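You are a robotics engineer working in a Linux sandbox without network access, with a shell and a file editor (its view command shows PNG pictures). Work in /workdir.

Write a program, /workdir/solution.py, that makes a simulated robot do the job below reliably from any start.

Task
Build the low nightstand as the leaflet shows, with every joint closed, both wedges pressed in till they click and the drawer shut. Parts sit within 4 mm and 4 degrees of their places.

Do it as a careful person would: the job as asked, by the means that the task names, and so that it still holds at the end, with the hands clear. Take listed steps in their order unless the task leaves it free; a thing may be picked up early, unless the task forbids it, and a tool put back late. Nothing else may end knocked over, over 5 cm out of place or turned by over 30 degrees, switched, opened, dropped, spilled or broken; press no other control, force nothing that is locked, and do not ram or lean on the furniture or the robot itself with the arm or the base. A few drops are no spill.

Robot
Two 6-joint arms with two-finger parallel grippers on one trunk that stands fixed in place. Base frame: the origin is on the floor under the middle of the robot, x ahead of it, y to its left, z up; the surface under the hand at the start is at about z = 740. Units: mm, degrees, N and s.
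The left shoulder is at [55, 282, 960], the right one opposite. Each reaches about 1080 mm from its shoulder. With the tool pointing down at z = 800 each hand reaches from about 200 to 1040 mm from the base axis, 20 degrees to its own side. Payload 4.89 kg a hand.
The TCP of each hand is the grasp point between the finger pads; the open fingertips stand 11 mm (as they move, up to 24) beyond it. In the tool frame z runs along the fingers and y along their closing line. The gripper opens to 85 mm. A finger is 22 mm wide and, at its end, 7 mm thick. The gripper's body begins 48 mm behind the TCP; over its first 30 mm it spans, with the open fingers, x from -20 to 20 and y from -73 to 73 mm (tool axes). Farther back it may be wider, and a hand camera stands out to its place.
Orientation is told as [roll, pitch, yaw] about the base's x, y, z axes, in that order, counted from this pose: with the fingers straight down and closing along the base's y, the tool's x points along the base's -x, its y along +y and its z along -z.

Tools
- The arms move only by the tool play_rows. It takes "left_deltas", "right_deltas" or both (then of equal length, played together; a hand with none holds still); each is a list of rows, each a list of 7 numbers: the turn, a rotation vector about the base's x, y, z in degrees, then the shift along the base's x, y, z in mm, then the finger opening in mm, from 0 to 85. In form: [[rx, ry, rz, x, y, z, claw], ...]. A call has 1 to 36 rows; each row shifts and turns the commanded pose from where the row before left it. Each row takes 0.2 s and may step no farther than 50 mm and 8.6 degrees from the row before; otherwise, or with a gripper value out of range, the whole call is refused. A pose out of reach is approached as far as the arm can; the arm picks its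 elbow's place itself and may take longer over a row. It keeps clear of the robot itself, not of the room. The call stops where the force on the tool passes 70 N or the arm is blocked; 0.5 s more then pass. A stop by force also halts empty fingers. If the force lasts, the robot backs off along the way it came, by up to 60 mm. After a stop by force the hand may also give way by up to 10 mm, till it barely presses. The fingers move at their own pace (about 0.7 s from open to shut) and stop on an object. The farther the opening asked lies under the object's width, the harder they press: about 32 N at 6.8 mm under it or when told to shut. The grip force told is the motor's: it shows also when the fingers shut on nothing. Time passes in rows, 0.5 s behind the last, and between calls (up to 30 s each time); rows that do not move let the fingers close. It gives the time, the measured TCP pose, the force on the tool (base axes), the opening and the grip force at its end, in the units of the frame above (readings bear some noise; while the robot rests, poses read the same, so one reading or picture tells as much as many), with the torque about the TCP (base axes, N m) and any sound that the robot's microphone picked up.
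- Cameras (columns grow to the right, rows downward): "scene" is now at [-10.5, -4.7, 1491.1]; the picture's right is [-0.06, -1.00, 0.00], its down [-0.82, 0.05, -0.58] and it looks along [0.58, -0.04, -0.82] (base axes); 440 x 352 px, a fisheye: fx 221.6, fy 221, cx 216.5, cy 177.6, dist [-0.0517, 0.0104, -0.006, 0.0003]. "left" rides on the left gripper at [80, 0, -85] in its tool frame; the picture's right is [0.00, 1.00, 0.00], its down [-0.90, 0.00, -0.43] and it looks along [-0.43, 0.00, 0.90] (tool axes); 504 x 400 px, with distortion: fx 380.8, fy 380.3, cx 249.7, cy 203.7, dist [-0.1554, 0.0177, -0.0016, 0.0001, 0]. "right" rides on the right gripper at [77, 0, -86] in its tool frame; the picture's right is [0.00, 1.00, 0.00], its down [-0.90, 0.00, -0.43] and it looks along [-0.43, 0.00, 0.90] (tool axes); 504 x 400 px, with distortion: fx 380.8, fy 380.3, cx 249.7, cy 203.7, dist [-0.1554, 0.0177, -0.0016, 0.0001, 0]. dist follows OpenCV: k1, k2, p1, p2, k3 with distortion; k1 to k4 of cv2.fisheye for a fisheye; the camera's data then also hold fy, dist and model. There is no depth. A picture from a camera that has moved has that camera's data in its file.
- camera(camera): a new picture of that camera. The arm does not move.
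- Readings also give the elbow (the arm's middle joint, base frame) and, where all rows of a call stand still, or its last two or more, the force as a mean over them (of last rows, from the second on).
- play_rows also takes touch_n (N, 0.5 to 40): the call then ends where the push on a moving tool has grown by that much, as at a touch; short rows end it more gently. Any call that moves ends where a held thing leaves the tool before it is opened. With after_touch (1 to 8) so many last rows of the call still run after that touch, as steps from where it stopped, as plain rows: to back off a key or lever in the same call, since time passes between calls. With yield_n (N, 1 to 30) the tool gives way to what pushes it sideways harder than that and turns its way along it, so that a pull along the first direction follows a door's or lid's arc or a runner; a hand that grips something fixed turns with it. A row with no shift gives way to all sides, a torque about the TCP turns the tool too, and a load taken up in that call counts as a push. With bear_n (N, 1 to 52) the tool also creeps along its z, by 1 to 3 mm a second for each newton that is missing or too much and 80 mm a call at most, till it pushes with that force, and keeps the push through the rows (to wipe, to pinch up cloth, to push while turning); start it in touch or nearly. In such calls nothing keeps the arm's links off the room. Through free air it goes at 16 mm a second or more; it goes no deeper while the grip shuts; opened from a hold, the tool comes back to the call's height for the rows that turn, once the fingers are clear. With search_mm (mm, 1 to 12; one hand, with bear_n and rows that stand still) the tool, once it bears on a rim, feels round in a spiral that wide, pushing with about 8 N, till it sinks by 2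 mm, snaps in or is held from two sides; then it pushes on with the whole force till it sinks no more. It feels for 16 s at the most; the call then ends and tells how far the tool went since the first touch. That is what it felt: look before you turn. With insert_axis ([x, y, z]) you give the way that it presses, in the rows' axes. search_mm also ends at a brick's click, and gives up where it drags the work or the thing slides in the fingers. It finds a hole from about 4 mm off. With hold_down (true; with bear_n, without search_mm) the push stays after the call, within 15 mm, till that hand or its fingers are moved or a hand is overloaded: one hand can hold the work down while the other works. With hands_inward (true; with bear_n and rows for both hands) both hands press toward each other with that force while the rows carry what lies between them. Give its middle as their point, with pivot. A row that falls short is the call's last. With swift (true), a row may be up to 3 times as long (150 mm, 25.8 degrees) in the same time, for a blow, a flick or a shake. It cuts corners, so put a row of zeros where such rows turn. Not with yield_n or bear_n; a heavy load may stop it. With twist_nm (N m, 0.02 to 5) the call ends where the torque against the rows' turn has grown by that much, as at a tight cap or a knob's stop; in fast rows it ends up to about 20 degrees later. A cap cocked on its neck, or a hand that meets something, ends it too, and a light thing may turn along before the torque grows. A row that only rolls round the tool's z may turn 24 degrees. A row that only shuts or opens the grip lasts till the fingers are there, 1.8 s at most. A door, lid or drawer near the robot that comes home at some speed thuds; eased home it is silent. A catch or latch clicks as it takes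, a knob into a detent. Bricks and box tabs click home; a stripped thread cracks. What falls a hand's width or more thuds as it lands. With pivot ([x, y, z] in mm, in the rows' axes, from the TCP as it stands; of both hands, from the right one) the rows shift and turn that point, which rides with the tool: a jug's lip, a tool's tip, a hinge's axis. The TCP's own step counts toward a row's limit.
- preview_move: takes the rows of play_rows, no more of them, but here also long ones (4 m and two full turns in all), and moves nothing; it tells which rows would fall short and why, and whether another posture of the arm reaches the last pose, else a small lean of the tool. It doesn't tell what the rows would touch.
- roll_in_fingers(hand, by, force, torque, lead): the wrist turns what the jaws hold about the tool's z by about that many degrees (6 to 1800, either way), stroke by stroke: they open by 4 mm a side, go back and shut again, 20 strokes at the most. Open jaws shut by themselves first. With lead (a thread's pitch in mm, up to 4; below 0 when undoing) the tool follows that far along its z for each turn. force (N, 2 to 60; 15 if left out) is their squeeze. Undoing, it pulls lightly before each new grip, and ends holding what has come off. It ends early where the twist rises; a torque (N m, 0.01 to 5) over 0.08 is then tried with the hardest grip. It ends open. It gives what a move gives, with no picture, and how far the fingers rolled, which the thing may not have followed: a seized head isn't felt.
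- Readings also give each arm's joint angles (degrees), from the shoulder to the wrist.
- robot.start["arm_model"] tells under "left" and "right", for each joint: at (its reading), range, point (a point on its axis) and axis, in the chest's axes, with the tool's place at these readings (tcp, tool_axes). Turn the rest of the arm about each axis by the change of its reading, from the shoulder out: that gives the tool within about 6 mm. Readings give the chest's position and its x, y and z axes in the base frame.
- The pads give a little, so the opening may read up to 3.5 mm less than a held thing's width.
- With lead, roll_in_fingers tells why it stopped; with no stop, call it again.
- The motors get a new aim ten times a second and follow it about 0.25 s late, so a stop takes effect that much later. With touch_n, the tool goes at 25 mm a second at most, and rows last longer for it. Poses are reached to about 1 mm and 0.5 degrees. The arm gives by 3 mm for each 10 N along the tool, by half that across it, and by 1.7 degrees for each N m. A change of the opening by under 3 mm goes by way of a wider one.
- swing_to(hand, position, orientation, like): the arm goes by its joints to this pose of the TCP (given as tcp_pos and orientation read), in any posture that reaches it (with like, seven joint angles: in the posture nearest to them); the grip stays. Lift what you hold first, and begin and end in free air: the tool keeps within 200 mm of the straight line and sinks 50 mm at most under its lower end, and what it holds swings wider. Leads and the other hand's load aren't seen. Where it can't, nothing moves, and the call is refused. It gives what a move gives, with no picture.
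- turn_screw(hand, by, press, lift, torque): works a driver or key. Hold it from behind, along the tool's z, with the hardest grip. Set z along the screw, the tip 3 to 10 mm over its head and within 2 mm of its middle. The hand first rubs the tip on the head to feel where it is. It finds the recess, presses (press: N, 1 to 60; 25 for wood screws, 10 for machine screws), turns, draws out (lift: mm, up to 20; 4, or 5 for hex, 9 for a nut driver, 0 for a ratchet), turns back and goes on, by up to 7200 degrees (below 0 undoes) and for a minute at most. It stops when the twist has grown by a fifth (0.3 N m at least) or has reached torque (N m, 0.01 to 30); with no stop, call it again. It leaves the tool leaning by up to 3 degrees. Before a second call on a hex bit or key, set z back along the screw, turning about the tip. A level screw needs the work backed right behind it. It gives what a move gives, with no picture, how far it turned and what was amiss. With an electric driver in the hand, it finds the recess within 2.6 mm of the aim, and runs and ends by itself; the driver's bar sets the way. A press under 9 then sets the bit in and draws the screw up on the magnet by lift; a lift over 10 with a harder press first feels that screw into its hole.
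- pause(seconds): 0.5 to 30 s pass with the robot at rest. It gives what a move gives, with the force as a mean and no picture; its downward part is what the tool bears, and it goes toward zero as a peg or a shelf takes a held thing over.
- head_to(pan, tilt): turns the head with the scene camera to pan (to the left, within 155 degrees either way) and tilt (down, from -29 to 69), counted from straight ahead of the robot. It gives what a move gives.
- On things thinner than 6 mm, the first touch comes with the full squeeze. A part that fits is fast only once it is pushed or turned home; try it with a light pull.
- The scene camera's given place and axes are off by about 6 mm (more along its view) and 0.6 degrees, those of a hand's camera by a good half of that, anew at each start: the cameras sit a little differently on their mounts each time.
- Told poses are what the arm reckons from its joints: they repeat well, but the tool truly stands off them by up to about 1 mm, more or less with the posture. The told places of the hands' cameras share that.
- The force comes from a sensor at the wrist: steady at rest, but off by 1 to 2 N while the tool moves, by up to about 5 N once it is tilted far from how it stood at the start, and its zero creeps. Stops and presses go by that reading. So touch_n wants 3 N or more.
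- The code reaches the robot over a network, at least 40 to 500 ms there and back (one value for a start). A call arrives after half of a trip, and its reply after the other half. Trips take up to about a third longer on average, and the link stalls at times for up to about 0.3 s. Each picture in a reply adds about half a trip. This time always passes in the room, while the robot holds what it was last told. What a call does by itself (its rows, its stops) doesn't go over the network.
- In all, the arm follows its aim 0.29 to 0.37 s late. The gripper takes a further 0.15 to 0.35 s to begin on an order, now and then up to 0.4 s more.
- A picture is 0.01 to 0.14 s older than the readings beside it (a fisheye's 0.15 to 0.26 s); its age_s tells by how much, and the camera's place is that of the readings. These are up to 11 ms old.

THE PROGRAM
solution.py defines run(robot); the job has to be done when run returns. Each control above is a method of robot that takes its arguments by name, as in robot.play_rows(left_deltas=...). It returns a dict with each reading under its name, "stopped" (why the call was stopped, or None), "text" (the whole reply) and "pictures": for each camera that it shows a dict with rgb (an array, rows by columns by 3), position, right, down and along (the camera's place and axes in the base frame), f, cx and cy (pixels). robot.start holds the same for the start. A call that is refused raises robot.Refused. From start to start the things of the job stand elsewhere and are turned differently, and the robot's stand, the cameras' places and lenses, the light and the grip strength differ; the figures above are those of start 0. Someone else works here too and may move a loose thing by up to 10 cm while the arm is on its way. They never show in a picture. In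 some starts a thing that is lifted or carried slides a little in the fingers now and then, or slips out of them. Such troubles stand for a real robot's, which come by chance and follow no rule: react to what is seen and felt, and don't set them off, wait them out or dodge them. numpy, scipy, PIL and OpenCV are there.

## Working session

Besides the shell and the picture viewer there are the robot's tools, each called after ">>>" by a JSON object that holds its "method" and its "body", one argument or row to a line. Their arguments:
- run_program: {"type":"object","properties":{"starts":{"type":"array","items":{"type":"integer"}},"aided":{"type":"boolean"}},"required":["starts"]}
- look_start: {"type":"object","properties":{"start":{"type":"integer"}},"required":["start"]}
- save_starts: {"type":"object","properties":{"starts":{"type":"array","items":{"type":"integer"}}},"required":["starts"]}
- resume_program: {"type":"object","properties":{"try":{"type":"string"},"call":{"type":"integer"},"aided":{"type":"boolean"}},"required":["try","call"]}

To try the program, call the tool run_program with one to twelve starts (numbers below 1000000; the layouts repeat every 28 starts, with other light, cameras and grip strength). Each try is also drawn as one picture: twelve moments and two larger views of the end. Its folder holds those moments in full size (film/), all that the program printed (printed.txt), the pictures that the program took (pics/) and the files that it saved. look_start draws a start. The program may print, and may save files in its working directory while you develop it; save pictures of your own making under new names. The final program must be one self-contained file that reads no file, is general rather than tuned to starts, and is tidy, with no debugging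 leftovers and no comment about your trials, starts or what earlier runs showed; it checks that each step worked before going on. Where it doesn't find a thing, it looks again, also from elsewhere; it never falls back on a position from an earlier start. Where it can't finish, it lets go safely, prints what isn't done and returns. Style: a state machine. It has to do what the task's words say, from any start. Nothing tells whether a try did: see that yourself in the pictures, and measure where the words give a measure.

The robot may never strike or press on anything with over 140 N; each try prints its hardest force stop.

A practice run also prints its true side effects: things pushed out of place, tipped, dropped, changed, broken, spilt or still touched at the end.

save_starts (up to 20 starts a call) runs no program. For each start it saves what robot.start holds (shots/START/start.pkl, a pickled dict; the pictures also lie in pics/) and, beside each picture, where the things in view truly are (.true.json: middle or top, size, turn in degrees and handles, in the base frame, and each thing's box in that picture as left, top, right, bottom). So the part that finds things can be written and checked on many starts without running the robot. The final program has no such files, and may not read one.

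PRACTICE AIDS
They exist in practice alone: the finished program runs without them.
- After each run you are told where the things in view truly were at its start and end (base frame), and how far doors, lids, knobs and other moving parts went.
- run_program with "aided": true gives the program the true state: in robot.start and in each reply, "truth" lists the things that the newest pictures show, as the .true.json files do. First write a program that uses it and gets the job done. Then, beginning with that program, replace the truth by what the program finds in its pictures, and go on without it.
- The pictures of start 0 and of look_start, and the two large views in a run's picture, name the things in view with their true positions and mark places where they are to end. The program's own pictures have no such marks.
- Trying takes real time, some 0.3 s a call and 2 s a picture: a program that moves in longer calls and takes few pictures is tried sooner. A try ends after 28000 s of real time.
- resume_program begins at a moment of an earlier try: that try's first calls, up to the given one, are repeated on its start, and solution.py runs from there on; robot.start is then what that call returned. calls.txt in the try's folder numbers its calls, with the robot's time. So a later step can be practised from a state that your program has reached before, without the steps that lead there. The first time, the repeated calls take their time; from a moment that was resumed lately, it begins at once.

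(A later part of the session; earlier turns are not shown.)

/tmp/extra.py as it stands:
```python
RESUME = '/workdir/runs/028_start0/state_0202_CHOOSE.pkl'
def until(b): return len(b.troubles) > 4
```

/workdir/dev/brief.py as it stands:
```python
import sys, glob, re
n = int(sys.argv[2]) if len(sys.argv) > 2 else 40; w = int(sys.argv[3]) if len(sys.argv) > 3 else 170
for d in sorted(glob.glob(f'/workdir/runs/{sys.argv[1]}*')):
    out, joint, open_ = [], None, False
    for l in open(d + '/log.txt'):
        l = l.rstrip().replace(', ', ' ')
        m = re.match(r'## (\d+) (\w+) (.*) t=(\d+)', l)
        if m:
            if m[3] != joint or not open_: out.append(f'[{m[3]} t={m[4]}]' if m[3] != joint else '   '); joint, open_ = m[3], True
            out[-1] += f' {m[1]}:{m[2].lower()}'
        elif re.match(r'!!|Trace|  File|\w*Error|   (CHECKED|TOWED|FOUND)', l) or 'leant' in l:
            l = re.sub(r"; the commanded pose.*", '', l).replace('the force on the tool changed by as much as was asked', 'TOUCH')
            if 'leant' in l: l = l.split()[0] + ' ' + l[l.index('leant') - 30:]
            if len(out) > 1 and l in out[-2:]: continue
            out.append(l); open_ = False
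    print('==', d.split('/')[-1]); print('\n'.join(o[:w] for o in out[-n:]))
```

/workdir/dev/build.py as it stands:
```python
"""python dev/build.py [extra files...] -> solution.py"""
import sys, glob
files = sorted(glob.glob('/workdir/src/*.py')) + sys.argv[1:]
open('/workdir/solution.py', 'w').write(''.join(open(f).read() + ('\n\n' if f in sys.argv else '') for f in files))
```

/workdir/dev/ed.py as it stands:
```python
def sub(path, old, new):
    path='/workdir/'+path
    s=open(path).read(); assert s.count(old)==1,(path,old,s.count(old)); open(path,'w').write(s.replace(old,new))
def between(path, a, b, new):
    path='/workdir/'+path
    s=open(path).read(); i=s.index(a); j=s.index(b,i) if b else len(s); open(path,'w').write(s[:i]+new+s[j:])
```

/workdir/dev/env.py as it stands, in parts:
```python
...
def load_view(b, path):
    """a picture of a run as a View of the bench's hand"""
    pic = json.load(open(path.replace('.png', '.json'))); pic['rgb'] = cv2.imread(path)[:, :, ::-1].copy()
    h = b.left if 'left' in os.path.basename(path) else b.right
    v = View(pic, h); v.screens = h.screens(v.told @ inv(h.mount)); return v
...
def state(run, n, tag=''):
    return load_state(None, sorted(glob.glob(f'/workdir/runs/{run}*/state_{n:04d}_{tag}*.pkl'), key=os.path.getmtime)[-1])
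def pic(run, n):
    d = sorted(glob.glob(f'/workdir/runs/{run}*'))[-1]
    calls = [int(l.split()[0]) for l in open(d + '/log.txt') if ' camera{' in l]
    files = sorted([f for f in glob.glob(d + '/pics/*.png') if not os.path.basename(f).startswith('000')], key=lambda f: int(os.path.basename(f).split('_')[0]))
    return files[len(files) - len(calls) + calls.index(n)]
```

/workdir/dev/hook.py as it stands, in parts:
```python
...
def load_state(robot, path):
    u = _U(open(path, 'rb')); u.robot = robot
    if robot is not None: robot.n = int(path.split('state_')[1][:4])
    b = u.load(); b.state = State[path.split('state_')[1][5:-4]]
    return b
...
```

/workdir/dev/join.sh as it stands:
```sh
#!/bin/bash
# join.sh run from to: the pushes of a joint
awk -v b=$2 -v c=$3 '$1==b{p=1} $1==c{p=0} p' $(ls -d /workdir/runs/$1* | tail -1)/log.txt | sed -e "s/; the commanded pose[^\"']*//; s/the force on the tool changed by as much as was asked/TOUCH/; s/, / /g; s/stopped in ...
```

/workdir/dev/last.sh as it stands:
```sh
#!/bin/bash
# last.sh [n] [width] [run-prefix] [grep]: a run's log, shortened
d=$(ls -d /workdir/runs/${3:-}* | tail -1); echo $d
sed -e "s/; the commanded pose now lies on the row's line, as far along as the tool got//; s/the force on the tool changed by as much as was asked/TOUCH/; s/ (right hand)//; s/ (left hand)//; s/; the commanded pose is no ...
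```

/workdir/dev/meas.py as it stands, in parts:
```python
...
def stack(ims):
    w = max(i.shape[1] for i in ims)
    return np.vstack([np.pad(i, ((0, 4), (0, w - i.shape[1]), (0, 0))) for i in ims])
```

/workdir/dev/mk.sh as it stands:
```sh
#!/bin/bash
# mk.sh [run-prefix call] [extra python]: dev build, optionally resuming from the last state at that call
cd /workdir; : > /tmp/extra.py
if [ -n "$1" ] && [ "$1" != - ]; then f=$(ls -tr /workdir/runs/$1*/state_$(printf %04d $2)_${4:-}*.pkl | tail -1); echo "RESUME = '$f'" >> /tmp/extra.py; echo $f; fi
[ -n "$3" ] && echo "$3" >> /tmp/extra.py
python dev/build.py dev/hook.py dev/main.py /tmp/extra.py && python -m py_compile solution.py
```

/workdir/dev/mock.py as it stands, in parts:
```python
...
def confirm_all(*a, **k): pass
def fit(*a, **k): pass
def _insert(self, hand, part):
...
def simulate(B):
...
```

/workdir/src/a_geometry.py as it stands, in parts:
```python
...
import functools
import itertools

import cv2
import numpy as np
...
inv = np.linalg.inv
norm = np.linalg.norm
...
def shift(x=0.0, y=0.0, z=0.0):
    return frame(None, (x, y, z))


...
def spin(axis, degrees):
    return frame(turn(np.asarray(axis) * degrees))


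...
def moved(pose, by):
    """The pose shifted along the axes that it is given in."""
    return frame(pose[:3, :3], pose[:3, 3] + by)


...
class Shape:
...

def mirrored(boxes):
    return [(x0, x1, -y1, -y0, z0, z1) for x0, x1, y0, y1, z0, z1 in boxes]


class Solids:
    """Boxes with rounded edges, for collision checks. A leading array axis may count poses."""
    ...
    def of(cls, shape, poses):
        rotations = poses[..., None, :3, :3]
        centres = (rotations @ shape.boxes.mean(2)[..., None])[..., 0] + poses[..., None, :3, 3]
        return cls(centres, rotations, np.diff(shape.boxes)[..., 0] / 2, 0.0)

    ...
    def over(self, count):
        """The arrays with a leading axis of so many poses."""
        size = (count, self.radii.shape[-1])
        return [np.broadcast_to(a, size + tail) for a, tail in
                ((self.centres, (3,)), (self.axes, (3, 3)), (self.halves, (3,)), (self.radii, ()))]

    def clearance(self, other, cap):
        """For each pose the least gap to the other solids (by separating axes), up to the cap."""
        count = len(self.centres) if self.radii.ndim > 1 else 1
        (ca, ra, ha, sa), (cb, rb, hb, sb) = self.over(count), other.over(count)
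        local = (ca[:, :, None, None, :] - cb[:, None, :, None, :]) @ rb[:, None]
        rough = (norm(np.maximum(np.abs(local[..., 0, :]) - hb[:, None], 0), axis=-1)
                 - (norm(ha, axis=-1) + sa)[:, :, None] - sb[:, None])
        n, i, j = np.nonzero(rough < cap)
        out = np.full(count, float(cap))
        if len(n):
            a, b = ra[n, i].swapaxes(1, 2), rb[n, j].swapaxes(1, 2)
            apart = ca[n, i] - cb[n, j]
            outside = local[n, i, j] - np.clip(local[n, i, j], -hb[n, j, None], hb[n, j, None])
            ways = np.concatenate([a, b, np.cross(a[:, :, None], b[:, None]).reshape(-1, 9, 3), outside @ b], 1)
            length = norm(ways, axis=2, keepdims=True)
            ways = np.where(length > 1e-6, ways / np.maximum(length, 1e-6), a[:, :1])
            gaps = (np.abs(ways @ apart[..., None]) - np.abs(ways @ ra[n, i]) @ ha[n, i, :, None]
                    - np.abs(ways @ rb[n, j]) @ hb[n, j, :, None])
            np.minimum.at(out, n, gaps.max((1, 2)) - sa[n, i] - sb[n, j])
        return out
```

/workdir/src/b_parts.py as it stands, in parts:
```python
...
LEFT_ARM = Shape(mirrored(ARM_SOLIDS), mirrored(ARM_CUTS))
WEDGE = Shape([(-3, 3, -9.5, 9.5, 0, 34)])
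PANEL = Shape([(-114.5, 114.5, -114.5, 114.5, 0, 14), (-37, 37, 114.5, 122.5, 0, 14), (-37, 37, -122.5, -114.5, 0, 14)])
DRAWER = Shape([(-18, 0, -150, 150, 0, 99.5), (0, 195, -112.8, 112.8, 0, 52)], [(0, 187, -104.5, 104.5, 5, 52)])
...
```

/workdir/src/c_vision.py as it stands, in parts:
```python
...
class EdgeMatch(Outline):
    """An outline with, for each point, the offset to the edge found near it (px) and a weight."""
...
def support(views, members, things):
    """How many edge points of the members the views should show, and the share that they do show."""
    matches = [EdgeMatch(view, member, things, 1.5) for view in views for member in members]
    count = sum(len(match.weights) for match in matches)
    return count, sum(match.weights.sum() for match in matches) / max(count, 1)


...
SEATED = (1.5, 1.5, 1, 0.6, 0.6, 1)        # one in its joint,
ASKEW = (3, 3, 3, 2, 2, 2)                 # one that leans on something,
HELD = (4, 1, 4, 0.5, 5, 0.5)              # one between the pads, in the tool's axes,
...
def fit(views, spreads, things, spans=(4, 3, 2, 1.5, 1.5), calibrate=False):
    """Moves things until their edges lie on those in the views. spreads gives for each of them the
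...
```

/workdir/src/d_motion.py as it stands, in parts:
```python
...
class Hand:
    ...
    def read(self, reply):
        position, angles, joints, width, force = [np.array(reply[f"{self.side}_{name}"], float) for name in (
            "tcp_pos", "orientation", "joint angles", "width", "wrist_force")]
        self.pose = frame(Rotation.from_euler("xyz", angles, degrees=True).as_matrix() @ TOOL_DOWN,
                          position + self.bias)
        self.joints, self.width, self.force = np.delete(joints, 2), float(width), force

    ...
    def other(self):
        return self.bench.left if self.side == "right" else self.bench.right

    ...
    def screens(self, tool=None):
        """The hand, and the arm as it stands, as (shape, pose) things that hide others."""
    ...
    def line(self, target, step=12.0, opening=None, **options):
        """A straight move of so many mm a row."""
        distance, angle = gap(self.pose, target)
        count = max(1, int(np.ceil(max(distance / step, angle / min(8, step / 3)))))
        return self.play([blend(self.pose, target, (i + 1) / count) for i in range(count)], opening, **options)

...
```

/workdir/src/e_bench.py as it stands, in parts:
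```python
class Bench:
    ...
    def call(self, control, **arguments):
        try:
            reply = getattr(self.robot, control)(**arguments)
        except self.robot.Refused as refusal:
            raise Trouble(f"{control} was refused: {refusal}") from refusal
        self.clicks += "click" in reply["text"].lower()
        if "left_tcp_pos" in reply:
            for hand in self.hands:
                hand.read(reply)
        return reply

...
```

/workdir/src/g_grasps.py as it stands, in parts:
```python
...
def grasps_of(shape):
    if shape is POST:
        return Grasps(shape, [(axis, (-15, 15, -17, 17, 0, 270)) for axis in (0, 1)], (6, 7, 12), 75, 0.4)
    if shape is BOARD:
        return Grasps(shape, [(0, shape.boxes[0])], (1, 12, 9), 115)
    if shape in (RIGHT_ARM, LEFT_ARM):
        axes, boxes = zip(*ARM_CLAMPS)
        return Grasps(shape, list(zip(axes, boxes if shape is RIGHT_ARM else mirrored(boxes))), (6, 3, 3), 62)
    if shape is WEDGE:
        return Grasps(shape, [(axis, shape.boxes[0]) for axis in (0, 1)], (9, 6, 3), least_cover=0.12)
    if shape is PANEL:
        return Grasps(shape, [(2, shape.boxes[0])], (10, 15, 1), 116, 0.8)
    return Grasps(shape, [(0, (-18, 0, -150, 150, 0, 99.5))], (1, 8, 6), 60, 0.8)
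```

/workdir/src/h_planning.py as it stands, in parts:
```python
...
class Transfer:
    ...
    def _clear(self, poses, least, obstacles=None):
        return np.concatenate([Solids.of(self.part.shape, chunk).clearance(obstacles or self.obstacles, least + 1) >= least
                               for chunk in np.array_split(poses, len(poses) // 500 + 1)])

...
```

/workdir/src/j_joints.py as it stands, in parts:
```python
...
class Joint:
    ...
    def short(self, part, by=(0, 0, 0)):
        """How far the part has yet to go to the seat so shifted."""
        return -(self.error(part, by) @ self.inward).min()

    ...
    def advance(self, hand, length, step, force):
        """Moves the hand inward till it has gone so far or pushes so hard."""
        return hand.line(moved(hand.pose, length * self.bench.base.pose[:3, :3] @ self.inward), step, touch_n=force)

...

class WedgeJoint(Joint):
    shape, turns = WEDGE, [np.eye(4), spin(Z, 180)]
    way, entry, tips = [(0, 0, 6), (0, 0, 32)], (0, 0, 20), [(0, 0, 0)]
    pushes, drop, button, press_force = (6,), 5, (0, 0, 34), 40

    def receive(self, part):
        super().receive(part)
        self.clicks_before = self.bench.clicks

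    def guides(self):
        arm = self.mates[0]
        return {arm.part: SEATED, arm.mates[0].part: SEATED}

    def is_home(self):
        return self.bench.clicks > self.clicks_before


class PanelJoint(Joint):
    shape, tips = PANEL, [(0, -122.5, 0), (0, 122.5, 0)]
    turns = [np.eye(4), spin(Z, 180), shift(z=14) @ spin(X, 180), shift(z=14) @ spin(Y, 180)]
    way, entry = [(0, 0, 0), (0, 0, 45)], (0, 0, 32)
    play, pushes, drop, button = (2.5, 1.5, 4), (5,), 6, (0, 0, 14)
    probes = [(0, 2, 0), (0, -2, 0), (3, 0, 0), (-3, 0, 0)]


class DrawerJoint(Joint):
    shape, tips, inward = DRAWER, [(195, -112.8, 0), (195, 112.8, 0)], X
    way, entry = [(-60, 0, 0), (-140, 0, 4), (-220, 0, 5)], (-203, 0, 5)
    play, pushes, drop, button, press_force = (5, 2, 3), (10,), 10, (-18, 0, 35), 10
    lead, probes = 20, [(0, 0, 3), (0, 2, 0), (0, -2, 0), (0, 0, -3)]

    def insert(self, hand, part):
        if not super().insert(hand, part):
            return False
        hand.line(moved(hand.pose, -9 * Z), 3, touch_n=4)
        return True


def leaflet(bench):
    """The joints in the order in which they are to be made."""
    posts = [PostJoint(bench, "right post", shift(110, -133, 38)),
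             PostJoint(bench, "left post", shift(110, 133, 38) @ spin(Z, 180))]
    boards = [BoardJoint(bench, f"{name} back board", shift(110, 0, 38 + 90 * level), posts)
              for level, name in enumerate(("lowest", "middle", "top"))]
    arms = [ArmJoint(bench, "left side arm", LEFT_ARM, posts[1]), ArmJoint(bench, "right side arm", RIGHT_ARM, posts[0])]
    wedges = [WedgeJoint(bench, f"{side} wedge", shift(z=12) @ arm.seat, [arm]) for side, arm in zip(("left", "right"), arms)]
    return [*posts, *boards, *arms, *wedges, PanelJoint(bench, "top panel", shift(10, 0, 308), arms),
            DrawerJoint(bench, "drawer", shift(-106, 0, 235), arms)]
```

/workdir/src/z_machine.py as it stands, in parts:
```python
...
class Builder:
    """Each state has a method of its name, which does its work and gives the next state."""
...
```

View /tmp/a.png

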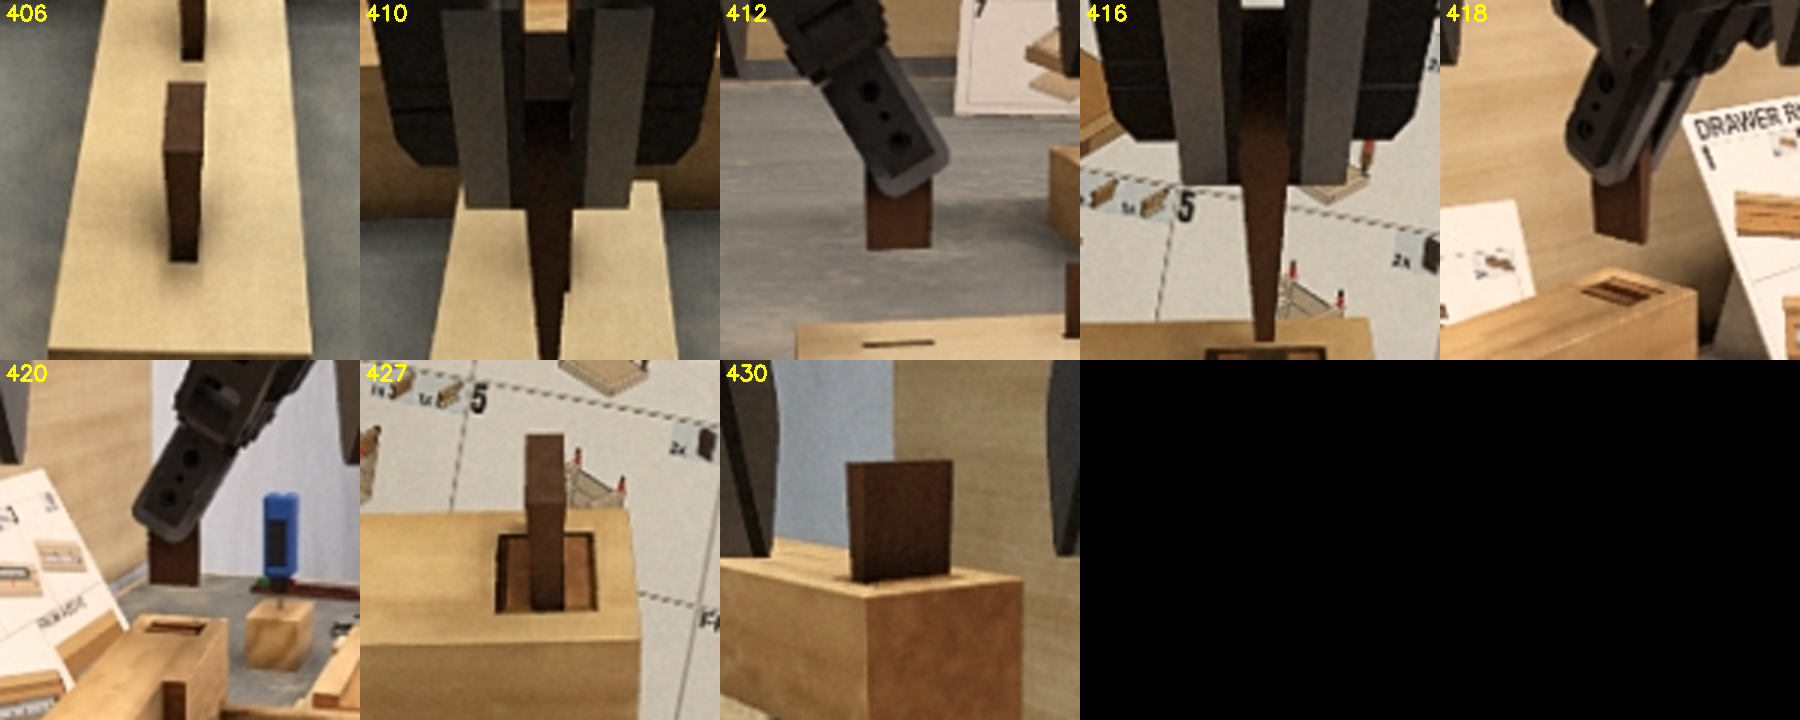

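```bash
cd /workdir; cat > /tmp/e.py <<'E'
exec(open('/workdir/dev/ed.py').read())
sub('src/b_parts.py' if 'WEDGE = Shape' in open('/workdir/src/b_parts.py').read() else 'src/a_geometry.py', '''WEDGE = Shape([(-3, 3, -9.5, 9.5, 0, 34)])
''', '''WEDGE = Tapered(6, 2.5, 19, 34, 18)
''')
f = 'src/a_geometry.py'
sub(f, '''def mirrored(boxes):''', '''class Tapered(Shape):
    """An upright plate that gets thinner along x from a knee down to its foot."""

    def __init__(self, thickness, foot, width, height, knee):
        super().__init__([(-thickness / 2, thickness / 2, -width / 2, width / 2, knee, height),
                          (-foot / 2, foot / 2, -width / 2, width / 2, 0, knee)])
        rings = np.array([[(x * across / 2, y * width / 2, z) for x, y in ((-1, -1), (1, -1), (1, 1), (-1, 1))]
                          for across, z in ((foot, 0), (thickness, knee), (thickness, height))])
        pairs = np.stack([rings[:-1], rings[1:]], 2), np.stack([rings[::2], np.roll(rings[::2], 1, 1)], 2)
        self.edges = np.concatenate(pairs).reshape(-1, 2, 3)


def mirrored(boxes):''')
sub('src/g_grasps.py', '''[(axis, shape.boxes[0]) for axis in (0, 1)], (9, 6, 3)''', '''[(axis, (-3, 3, -9.5, 9.5, 0, 34)) for axis in (0, 1)], (9, 6, 3)''')
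E
python /tmp/e.py; cat > /tmp/t.py <<'E'
exec(open('/workdir/dev/env.py').read())
B = state('030', 412, 'JOIN'); b = B.bench; w = B.part; h = b.right; loc = w.local
B2 = state('030', 432, 'PRESS'); w2 = B2.joint.part; p2 = w2.pose
v1 = load_view(b, pic('030', 416)); h.pose = v1.told @ inv(h.mount); vs1 = [v1] + [load_view(b, pic('030', n)) for n in (418, 420)]
for v in vs1[1:]: v.screens += h.screens(h.pose)
vs2 = [load_view(B2.bench, pic('030', n)) for n in (427, 430)]
for foot in (2, 2.6, 3.2):
    for knee in (10, 16, 22, 28, 33):
        w.shape = w2.shape = Tapered(6, foot, 19, 34, knee); w.local = loc; w2.pose = p2; out = []
        for t, vs, bb, sp in ((w, vs1, b, HELD), (w2, vs2, B2.bench, ASKEW)):
            fit(vs, {t: sp}, bb.things); m = EdgeMatch(vs[0], t, bb.things, 2)
            out.append('%d %.2f rms %.2f' % (*support(vs, [t], bb.things), np.sqrt(np.average(m.offsets ** 2, weights=m.weights + .2))))
        print(foot, knee, out)
E
python /tmp/t.py
```

```text
2 10 ['43 0.60 rms 0.80', '60 0.90 rms 0.28']
2 16 ['47 0.65 rms 0.73', '61 0.88 rms 0.30']
2 22 ['50 0.77 rms 0.92', '66 0.87 rms 0.39']
2 28 ['51 0.86 rms 0.63', '65 0.88 rms 0.52']
2 33 ['52 0.85 rms 0.67', '67 0.84 rms 0.59']
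2.6 10 ['42 0.61 rms 0.78', '60 0.90 rms 0.28']
2.6 16 ['47 0.67 rms 0.64', '60 0.90 rms 0.27']
2.6 22 ['49 0.74 rms 1.09', '62 0.87 rms 0.40']
2.6 28 ['50 0.84 rms 0.76', '65 0.88 rms 0.50']
2.6 33 ['50 0.88 rms 0.56', '63 0.89 rms 0.49']
3.2 10 ['42 0.61 rms 0.61', '60 0.90 rms 0.28']
3.2 16 ['46 0.66 rms 0.55', '60 0.90 rms 0.27']
3.2 22 ['50 0.69 rms 0.46', '62 0.87 rms 0.41']
3.2 28 ['49 0.73 rms 1.18', '62 0.89 rms 0.45']
3.2 33 ['49 0.79 rms 0.97', '62 0.92 rms 0.41']
```

```bash
cd /workdir; cat > /tmp/e.py <<'E'
exec(open('/workdir/dev/ed.py').read())
f = 'src/a_geometry.py'
between(f, 'class Tapered(Shape):', 'def mirrored(boxes):', '''class Tapered(Shape):
    """An upright plate that gets thinner along x from its top down to its foot."""

    def __init__(self, top, foot, width, height):
        super().__init__([(-across / 2, across / 2, -width / 2, width / 2, z, z + height / 3)
                          for across, z in np.linspace((foot, 0), (top, height), 3, False)])
        rings = np.array([[(x * across / 2, y * width / 2, z) for x, y in ((-1, -1), (1, -1), (1, 1), (-1, 1))]
                          for across, z in ((foot, 0), (top, height))])
        self.edges = np.vstack([rings.swapaxes(0, 1), *np.stack([rings, np.roll(rings, 1, 1)], 2)])


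''')
sub('src/b_parts.py', 'Tapered(6, 2.5, 19, 34, 18)', 'Tapered(6, 2.8, 19, 34)')
sub('src/e_bench.py', '''        self.clicks += "click" in reply["text"].lower()
''', '''        self.clicks += bool(re.search("heard.*(click|snap)", reply["text"]))
''')
sub(f, 'import itertools\n', 'import itertools\nimport re\n')
between('src/j_joints.py', 'class WedgeJoint', 'class PanelJoint', '''class WedgeJoint(Joint):
    shape, turns = WEDGE, [np.eye(4), spin(Z, 180)]
    way, entry, tips = [(0, 0, 4), (0, 0, 30)], (0, 0, 18.5), [(0, 0, 0)]
    pushes, drop, button, press_force = (6,), 5, (0, 0, 34), 40

    def make(self, hand):
        self.clicks_before = self.bench.clicks
        super().make(hand)

    def guides(self):
        arm = self.mates[0]
        return {arm.part: SEATED, arm.mates[0].part: SEATED}

    def is_home(self):
        """It has clicked, or it is at its depth and gives no further."""
        return self.bench.clicks > self.clicks_before or self.presses > 1 and self.short(self.part) < 1.2


''')
sub('src/j_joints.py', 'shift(z=12) @ arm.seat', 'shift(z=13.6) @ arm.seat')
E
python /tmp/e.py; sed -i 's/^for foot in.*/for foot in (2.8,):/; s/    for knee in .*/    for knee in (0,):/; s/Tapered(6, foot, 19, 34, knee)/WEDGE/' /tmp/t.py; python /tmp/t.py; dev/last.sh 400 200 030 "^## |STEP" | head -60 | grep -E "STEP" | cut -c1-130 | tail -14; grep -E "^(47[3-9]) " runs/030*/log.txt | cut -c1-200 | grep -v camera
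```

```text
2.8 0 ['49 0.87 rms 0.61', '68 0.89 rms 0.52']
   STEP JOIN hand 1 w 8.0 cover 1.00 [ 1.  0. 52.] [ 0.  0. -1.] station None None 0.9s
   STEP PICK_UP hand 1 w 38.0 cover 0.32 [-103.  -27.    9.] [-0.26  0.97  0.  ] station [ 742. -649.  756.] None 4.2s
   STEP SET_DOWN hand 1 w 38.0 cover 0.37 [-102.  -25.    9.] [-0.26  0.97  0.01] station [ 742. -649.  756.] None 2.2s
   STEP PICK_UP hand 1 w 38.0 cover 0.35 [-119.  -25.    9.] [0.5  0.87 0.  ] station None None 0.2s
   STEP JOIN hand 1 w 38.0 cover 0.37 [-118.  -24.    9.] [0.51 0.86 0.  ] station None None 0.1s
   STEP PICK_UP hand 1 w 38.0 cover 0.32 [-109.   27.    9.] [-0.26 -0.97 -0.  ] station [ 882. -650.  796.] None 6.2s
   STEP SET_DOWN hand 1 w 38.0 cover 0.32 [-110.   27.    9.] [-0.25 -0.97  0.  ] station [ 882. -650.  796.] None 3.5s
   STEP PICK_UP hand 1 w 26.0 cover 0.69 [-113.   -4.   26.] [-0. -0. -1.] station None None 0.3s
   STEP JOIN hand 1 w 26.0 cover 0.69 [-113.   -4.   26.] [-0.01 -0.   -1.  ] station None None 0.1s
   STEP PICK_UP hand 1 w 6.0 cover 0.27 [ 0.  8. 44.] [-0.   -0.5  -0.87] station None None 1.4s
   STEP JOIN hand 1 w 6.0 cover 0.32 [-0.  7. 43.] [-0.   -0.5  -0.87] station None None 0.5s
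   STEP PICK_UP hand 1 w 6.0 cover 0.27 [ 0. -8. 44.] [ 0.    0.5  -0.87] station None None 1.2s
   STEP JOIN hand 1 w 6.0 cover 0.27 [-0. -8. 44.] [ 0.    0.5  -0.86] station None None 0.7s
   STEP JOIN hand 1 w 6.0 cover 0.27 [-0. -8. 44.] [ 0.    0.5  -0.86] station None None 1.5s
474 t=1359.0 {'touch_n': 12} Rx9 d=[33.4, 3.0, -57.7] c=32 -> [950.9, -406.8, 1105.5] [0.5, -29.6, 4.8] F[-2.0, 1.0, 1.6] M[-0.09, -0.15, -0.07] w=32.0 g=0.0 
475 t=1360.6  Rx1 d=[0.0, 0.0, 0.0] c=0 -> [950.9, -406.6, 1105.5] [0.4, -29.7, 4.7] F[-0.8, 1.5, 2.1] M[-0.06, 0.0, -0.05] w=6.1 g=30.7 
476 t=1362.4  Rx5 d=[0.0, 0.0, 40.0] c=0 -> [950.5, -406.8, 1144.9] [0.5, -29.6, 4.8] F[-0.1, 0.9, 0.8] M[-0.08, 0.04, -0.08] w=6.1 g=29.7 ['heard: pop']
478 t=1367.5  Lx19 d=[304.3, -645.3, 67.2] c=34 -> [803.9, -264.2, 1196.9] [0.6, -52.4, -43.0] F[-0.9, 5.0, -0.7] M[-0.43, -0.18, -0.36] w=34.4 g=0.1 
```

```bash
cd /workdir; cat > /tmp/e.py <<'E'
exec(open('/workdir/dev/ed.py').read())
sub('src/j_joints.py', '''[(-60, 0, 0), (-140, 0, 4), (-220, 0, 5)]''', '''[(-30, 0, 0), (-130, 0, 4), (-220, 0, 5)]''')
sub('src/j_joints.py', '''        hand.line(moved(hand.pose, -9 * Z), 3, touch_n=4)
        return True
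''', '''        hand.line(moved(hand.pose, -9 * Z), 2, touch_n=4)
        return True

    def push_home(self, hand, length):
        self.advance(hand, max(length - 20, 1), 4, 12)
        self.advance(hand, 22, 1.3, 7)
''')
sub('src/j_joints.py', '''    play, pushes, drop, button, press_force = (5, 2, 3), (10,), 10, (-18, 0, 35), 10
''', '''    play, pushes, drop, button = (5, 2, 3), (10,), 10, (-18, 0, 35)
''')
E
python /tmp/e.py; cat > /tmp/t.py <<'E'
import sys; sys.argv = ['x']
exec(open('/workdir/dev/mock.py').read())
B = state('030', 438, 'CHECK'); B.bench.clicks += 1; B.path = None; V = 1
simulate(B)
E
python /tmp/t.py | cut -c1-200; dev/mk.sh 030 438 "def until(b): return len(b.troubles) > 4
def patch(b): upgrade(b); b.bench.clicks += 1" CHECK
```

```text
right wedge PICK_UP hand 1 w 6.0 cover 0.22 [ 0. 17. 42.] [-0.   -0.71 -0.71] station None 2.2s
right wedge JOIN hand 1 w 6.0 cover 0.22 [ 0. 17. 42.] [-0.   -0.71 -0.71] station None 1.0s
top panel PICK_UP hand 0 w 14.0 cover 1.00 [-95.  -4.   7.] [0.97 0.26 0.  ] station None 1.9s
top panel JOIN hand 0 w 14.0 cover 1.00 [-95.  -4.   7.] [0.97 0.26 0.  ] station None 0.5s
drawer PICK_UP hand 0 w 18.0 cover 0.94 [-9. -7. 89.] [ 0.    0.5  -0.87] station None 1.0s
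drawer JOIN hand 0 w 18.0 cover 0.94 [-9. -7. 89.] [-0.    0.5  -0.87] station None 0.0s
PR [right wedge] press PL [top panel] PL [drawer] press LEAVE drawer {'rows': 944, 'looks': 20, 'carry': 46.60000000000001} 16s
/workdir/runs/030_start0/state_0438_CHECK.pkl
```

>>> {"method": "resume_program", "body": {
  "try": "030_start0",
  "call": 438,
  "aided": true
}}

```text
start 0: the program ran to its end; ended at 1477 s after 97 calls; force stops 0; side effects: none; picture: runs/031_start0/film.png
truly, at the start (base frame, mm): nightstand base middle [954.0, -114.0, 759.0], turned -86.0 degrees; grooved post middle [923.0, -309.0, 755.0], turned -90.0 degrees; left side arm middle [781.0, -579.0, 765.0], turned 148.0 degrees; grooved post middle [899.0, -381.0, 755.0], turned -89.0 degrees; right side arm middle [951.0, -552.0, 765.0], turned 29.0 degrees; back board middle [900.0, 97.0, 791.0], turned 0.0 degrees; back board middle [900.0, 147.0, 791.0], turned 0.0 degrees; back board middle [900.0, 197.0, 791.0], turned 0.0 degrees; lugged top panel middle [900.0, 247.0, 861.0], turned 0.0 degrees; oak-fronted drawer box middle [919.0, 404.0, 790.0], turned 173.0 degrees; walnut wedge middle [753.0, -80.0, 765.0], turned -90.0 degrees; walnut wedge middle [753.0, -140.0, 765.0], turned -90.0 degrees
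truly, at the end (base frame, mm): nightstand base middle [815.0, -310.0, 759.0], turned -175.0 degrees; grooved post middle [692.0, -431.0, 909.0], turned 5.0 degrees; left side arm middle [765.0, -647.0, 765.0], turned 179.0 degrees; grooved post middle [957.0, -409.0, 909.0], turned -175.0 degrees; right side arm middle [901.0, -638.0, 765.0], turned 35.0 degrees; back board middle [824.0, -420.0, 823.0], turned -175.0 degrees; back board middle [825.0, -420.0, 913.0], turned -175.0 degrees; back board middle [876.0, -476.0, 757.0], turned 4.0 degrees; lugged top panel middle [900.0, 247.0, 861.0], turned 0.0 degrees; oak-fronted drawer box middle [919.0, 404.0, 790.0], turned 173.0 degrees
CHECK: the left side arm is not where it was
CHECK: the wedge is not where it was
PICK_UP: the wedge is not where it was
SLIDE: the wedge is not where it was
PLAN: there is no way to get the wedge to its place
calls 535 t 1476.7 made 7
```

```bash
cd /workdir; python dev/brief.py 031 40 200; ls -l --time-style=full-iso runs/031*/state_0438* | cut -c30-
```

```text
== 031_start0
[left wedge t=0] 438:check
!! TROUBLE 444 CHECK the left side arm is not where it was
   CHECKED left wedge RECOVER [[-1.4 1.1 -19.0]] [ -4.8   2.  -18.2  -0.2   0.4  -0.1]
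    444:find
   FOUND base [ 816. -312.  759.] mine-true [1.3 -0.9 -0.0] tilt 0 1.0s
    455:find 455:check
!! TROUBLE 461 CHECK the wedge is not where it was
   CHECKED left wedge RECOVER [[0.0 -0.0 -0.0]] [-3.4  0.8  0.8  0.   0.   0. ]
    461:find
   FOUND wedge [ 847. -631.  750.]  11.8s
    491:find 491:pick_up
!! TROUBLE 493 PICK_UP the wedge is not where it was
    493:find
   FOUND wedge [ 924. -536.  742.]  3.2s
    503:find 503:slide
!! TROUBLE 505 SLIDE the wedge is not where it was
    505:find
   FOUND wedge [ 692. -171.  742.]  22.7s
    535:find
!! TROUBLE 535 PLAN there is no way to get the wedge to its place
560 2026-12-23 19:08:21.082014754 +0000 runs/031_start0/state_0438_CHECK.pkl
```

```bash
cd /workdir; ls runs/031_start0/film | head -20; head -3 runs/031_start0/calls.txt; diff <(cut -d' ' -f1,2 runs/031_start0/calls.txt | head -438) <(cut -d' ' -f1,2 runs/030_start0/calls.txt | head -438) | head -8; sed -n '286p;295p;310p;322p;438p' runs/031_start0/calls.txt runs/030_start0/calls.txt; sed -n '286p;295p;310p;322p;438p' runs/030_start0/calls.txt
```

```text
00_568s.png
01_635s.png
02_672s.png
03_757s.png
04_847s.png
05_894s.png
06_996s.png
07_1050s.png
08_1167s.png
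09_1295s.png
10_1363s.png
11_1477s.png
1 2.7 s play_rows
2 2.8 s camera
3 6.0 s play_rows
314,317c314,317
< 314 934.0
< 315 934.1
< 316 936.1
< 317 936.2
---
> 314 934.1
> 315 934.3
286 836.2 s camera
295 867.6 s camera
310 918.6 s camera
322 947.8 s play_rows
438 1266.4 s play_rows
286 836.2 s camera
295 867.6 s camera
310 918.6 s camera
322 950.5 s play_rows
438 1267.4 s play_rows
```

View /workdir/runs/031_start0/film.png

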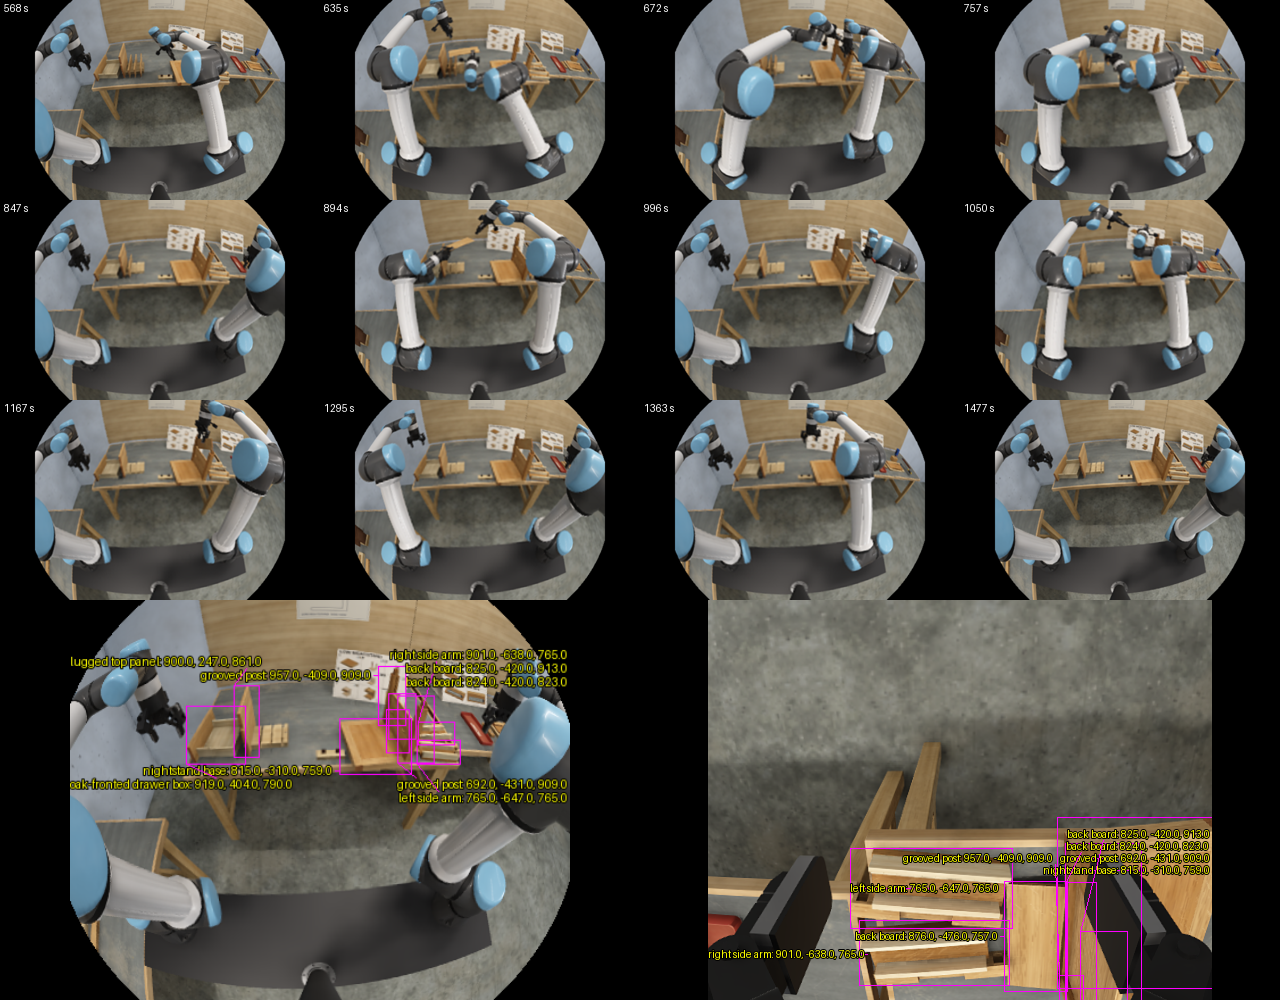

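```bash
cd /workdir; cat > /tmp/t.py <<'E'
import sys, resource; sys.argv = ['x']
exec(open('/workdir/dev/mock.py').read())
print(resource.getrusage(0).ru_maxrss // 1000)
B = load_state(None, '/workdir/dev/lay/state_0005_CHOOSE.pkl'); B.path = None
_a = Builder.advance; top = [0]
def adv(s):
    st = s.state; t0 = time.process_time(); _a(s); m = resource.getrusage(0).ru_maxrss // 1000; dt = time.process_time() - t0
    T[st.name] += dt
    if m > top[0] + 15: top[0] = m; print(st.name, s.joint.name, m)
Builder.advance = adv; T = collections.Counter()
simulate(B); print({k: round(v) for k, v in T.items()})
E
python /tmp/t.py | cut -c1-400; free -m
```

```text
97
CHOOSE right post 103
PLAN right post 249
               total        used        free      shared  buff/cache   available
Mem:            3984         375        3446          13         388        3609
Swap:              0           0           0Traceback (most recent call last):
  File "/tmp/t.py", line 11, in <module>
    simulate(B); print({k: round(v) for k, v in T.items()})
    ~~~~~~~~^^^
  File "<string>", line 42, in simulate
  File "/tmp/t.py", line 7, in adv
    st = s.state; t0 = time.process_time(); _a(s); m = resource.getrusage(0).ru_maxrss // 1000; dt = time.process_time() - t0
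                                            ~~^^^
  File "/workdir/src/z_machine.py", line 25, in advance
    self.state = getattr(self, self.state.name.lower())()
                 ~~~~~~~~~~~~~~~~~~~~~~~~~~~~~~~~~~~~~~^^
  File "/workdir/src/z_machine.py", line 91, in pick_up
    pick_up(self.bench.hands[side], self.part, self.grasps.poses[grasp], self.grasps.widths[grasp])
    ~~~~~~~^^^^^^^^^^^^^^^^^^^^^^^^^^^^^^^^^^^^^^^^^^^^^^^^^^^^^^^^^^^^^^^^^^^^^^^^^^^^^^^^^^^^^^^^
  File "/workdir/src/i_handling.py", line 54, in pick_up
    check_hold(hand, True)
    ~~~~~~~~~~^^^^^^^^^^^^
  File "/workdir/src/i_handling.py", line 62, in check_hold
    if refit(views, part, HELD, things)[1] > FAIRLY_SHOWN and part.strayed(before) < 6:
       ~~~~~^^^^^^^^^^^^^^^^^^^^^^^^^^^
  File "/workdir/src/c_vision.py", line 309, in refit
    for pose in [*guesses, *likely_poses(views, thing, reach, things)]:
                            ~~~~~~~~~~~~^^^^^^^^^^^^^^^^^^^^^^^^^^^^^
  File "/workdir/src/c_vision.py", line 266, in likely_poses
    shown = view.edge_maps(blur)[way_of(outline.normals[some, ::-1] * (1, -1)), rows, columns] / 255
            ~~~~~~~~~~~~~~^^^^^^
  File "/workdir/src/c_vision.py", line 86, in edge_maps
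    if blur not in self.maps:
                   ^^^^^^^^^
AttributeError: 'View' object has no attribute 'maps'
```

```bash
cd /workdir; sed -i 's/^def fit(\*a, \*\*k): pass/def fit(*a, **k): pass\ndef refit(*a, **k): return 100, 1.0/' dev/mock.py; python /tmp/t.py | cut -c1-600
```

```text
96
CHOOSE right post 102
PLAN right post 241
PLAN left side arm 426
PR down PR [right post] slide[-27.0, -101.0] PR down TOW PR over over [left post] TOW PL over [lowest back board] PL over [middle back board] PL over [top back board] PR down PR [left side arm] slide[-150.0, 0.0] PR down PR [right side arm] PR [left wedge] press PR [right wedge] press PL [top panel] PL [drawer] press LEAVE drawer {'rows': 4350, 'looks': 97, 'carry': 254.79999999999995} 164s
{'CHOOSE': 5, 'PLAN': 115, 'PICK_UP': 9, 'SET_DOWN': 2, 'JOIN': 14, 'CHECK': 0, 'SLIDE': 1, 'TOW': 6, 'HAND_OVER': 11, 'PRESS': 1}
```

```bash
cd /workdir; cat > /tmp/e.py <<'E'
exec(open('/workdir/dev/ed.py').read())
sub('src/a_geometry.py', '''        (ca, ra, ha, sa), (cb, rb, hb, sb) = self.over(count), other.over(count)
        local = (ca[:, :, None, None, :] - cb[:, None, :, None, :]) @ rb[:, None]
        rough = (norm(np.maximum(np.abs(local[..., 0, :]) - hb[:, None], 0), axis=-1)
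                 - (norm(ha, axis=-1) + sa)[:, :, None] - sb[:, None])
        n, i, j = np.nonzero(rough < cap)
        out = np.full(count, float(cap))
''', '''        arrays = self.over(count) + other.over(count)
        return np.concatenate([self._gaps(*[array[first:first + 100] for array in arrays], cap)
                               for first in range(0, count, 100)] or [[]])

    @staticmethod
    def _gaps(ca, ra, ha, sa, cb, rb, hb, sb, cap):
        """Takes the centres, axes, halves and radii of the solids a and b."""
        local = ((ca @ rb.swapaxes(1, 2).reshape(len(ca), 3, -1)).reshape(*sa.shape, -1, 3)
                 - np.einsum("njk,njkl->njl", cb, rb)[:, None])
        beyond = np.maximum(np.abs(local) - hb[:, None], 0)
        rough = np.sqrt(np.einsum("nijk,nijk->nij", beyond, beyond)) - (norm(ha, axis=-1) + sa)[:, :, None] - sb[:, None]
        n, i, j = np.nonzero(rough < cap)
        out = np.full(len(ca), float(cap))
''')
sub('src/a_geometry.py', '''            outside = local[n, i, j] - np.clip(local[n, i, j], -hb[n, j, None], hb[n, j, None])
''', '''            outside = (beyond[n, i, j] * np.sign(local[n, i, j]))[:, None]
''')
sub('src/h_planning.py', '''        return np.concatenate([Solids.of(self.part.shape, chunk).clearance(obstacles or self.obstacles, least + 1) >= least
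                               for chunk in np.array_split(poses, len(poses) // 500 + 1)])''', '''        return Solids.of(self.part.shape, poses).clearance(obstacles or self.obstacles, least + 1) >= least''')
E
python /tmp/e.py; python /tmp/t.py | cut -c1-600
```

```text
96
CHOOSE right post 103
PLAN right post 127
PLAN left side arm 203
PR down PR [right post] slide[-27.0, -101.0] PR down TOW PR over over [left post] TOW PL over [lowest back board] PL over [middle back board] PL over [top back board] PR down PR [left side arm] slide[-150.0, 0.0] PR down PR [right side arm] PR [left wedge] press PR [right wedge] press PL [top panel] PL [drawer] press LEAVE drawer {'rows': 4350, 'looks': 97, 'carry': 254.79999999999995} 113s
{'CHOOSE': 6, 'PLAN': 82, 'PICK_UP': 4, 'SET_DOWN': 1, 'JOIN': 7, 'CHECK': 0, 'SLIDE': 1, 'TOW': 5, 'HAND_OVER': 7, 'PRESS': 0}
```

```bash
cd /workdir; dev/join.sh 030 223 399 140 | grep -vE "ALL|CHECKED|T12" | sed 's/ c=0 -> / /; s/ w=.*g=[0-9.]*//' | cut -c1-135
```

```text
      align [[-0.16 0.4 -0.01] [-0.59 0.4 -0.35]]
234 T4} Rx8 d=[0.0 0.0 -10.0] [755.8 -425.7 1127.7] [-0.9 -15.1 -175.0] F[0.9 -0.1 0.0] M[-0.02 0.15 0.01] 
235 T8} Rx36 d=[0.0 0.0 -141.9] [756.0 -425.9 987.8] [-0.7 -15.1 -175.0] F[0.8 -0.7 0.9] M[-0.14 0.17 0.04] 
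236 T8} Rx31 d=[0.0 0.0 -122.2] [755.8 -425.9 867.2] [-0.7 -15.1 -175.0] F[1.0 -0.5 0.3] M[-0.15 0.14 0.05] 
      align [[0.01 -0.24 -0.12] [-0.48 -0.25 -0.44]]
276 T4} Rx8 d=[0.0 0.0 -9.9] [838.1 -418.9 1093.2] [0.3 0.8 5.1] F[0.6 0.3 0.0] M[-0.02 0.07 -0.02] 
277 T8} Rx36 d=[0.0 0.0 -142.0] [838.3 -418.8 953.1] [0.3 0.8 5.5] F[0.9 0.3 0.2] M[-0.01 0.15 -0.05] 
278 T8} Rx8 d=[0.0 0.0 -31.6] [837.8 -418.8 922.3] [0.3 0.8 5.4] F[0.7 -0.5 0.7] M[0.07 0.07 -0.1] 
      align [[-0.6 0.02 -0.01] [0.08 0.03 0.08]]
319 T4} Rx8 d=[0.0 0.0 -10.1] [827.0 -419.6 1092.2] [-0.2 0.0 4.9] F[0.1 -0.2 -0.2] M[0.03 0.04 0.01] 
320 T8} Rx21 d=[0.0 0.0 -83.8] [826.4 -420.0 1008.0] [-0.2 0.0 4.9] F[0.1 0.1 1.1] M[0.03 0.01 -0.01] 
339 T4} Rx7 d=[0.9 0.0 -19.6] [715.0 -628.2 783.0] [-0.2 -15.4 -108.0] F[0.2 0.5 -0.5] M[-0.16 0.14 -0.12] [" 6 : TOUCH
      align [[0.25 0.41 -0.19]]
358 T4} Rx8 d=[0.0 0.0 -9.8] [922.1 -293.1 1083.2] [-90.7 0.3 64.2] F[-2.7 3.2 -0.7] M[0.07 0.37 -0.25] [" 8 : TOUCH's 
360 T4} Rx6 d=[0.0 0.0 -6.6] [923.3 -294.4 1080.7] [-89.8 -0.8 64.2] F[-2.0 3.7 -1.8] M[0.27 0.46 -0.33] 
361 T8} Rx7 d=[0.0 0.0 -25.9] [923.4 -293.7 1056.5] [-90.4 -0.1 64.1] F[-2.5 3.4 3.8] M[-0.2 0.42 -0.32] 
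377 T4} Rx7 d=[0.2 -0.2 -20.1] [857.1 -660.4 829.2] [90.1 0.0 -76.8] F[-3.3 3.0 -2.4] M[0.06 0.19 -0.46] [" 7 : TOUCH's
      align [[0.19 0.52 0.22]]
395 T4} Rx8 d=[0.0 0.0 -10.2] [679.6 -318.6 1095.0] [-0.1 0.1 95.0] F[-0.3 0.3 -2.0] M[-0.03 0.04 -0.05] 
396 T8} Rx7 d=[0.0 0.0 -25.8] [679.5 -318.1 1073.0] [-0.1 0.3 95.0] F[0.3 1.0 -0.1] M[-0.17 0.13 -0.03] [" 7 : TOUCH's 
```

```bash
cd /workdir; dev/mk.sh - 0 "def until(b): return len(b.troubles) > 6 or ROBOT.t > 2400"
```

```text
(no output)
```

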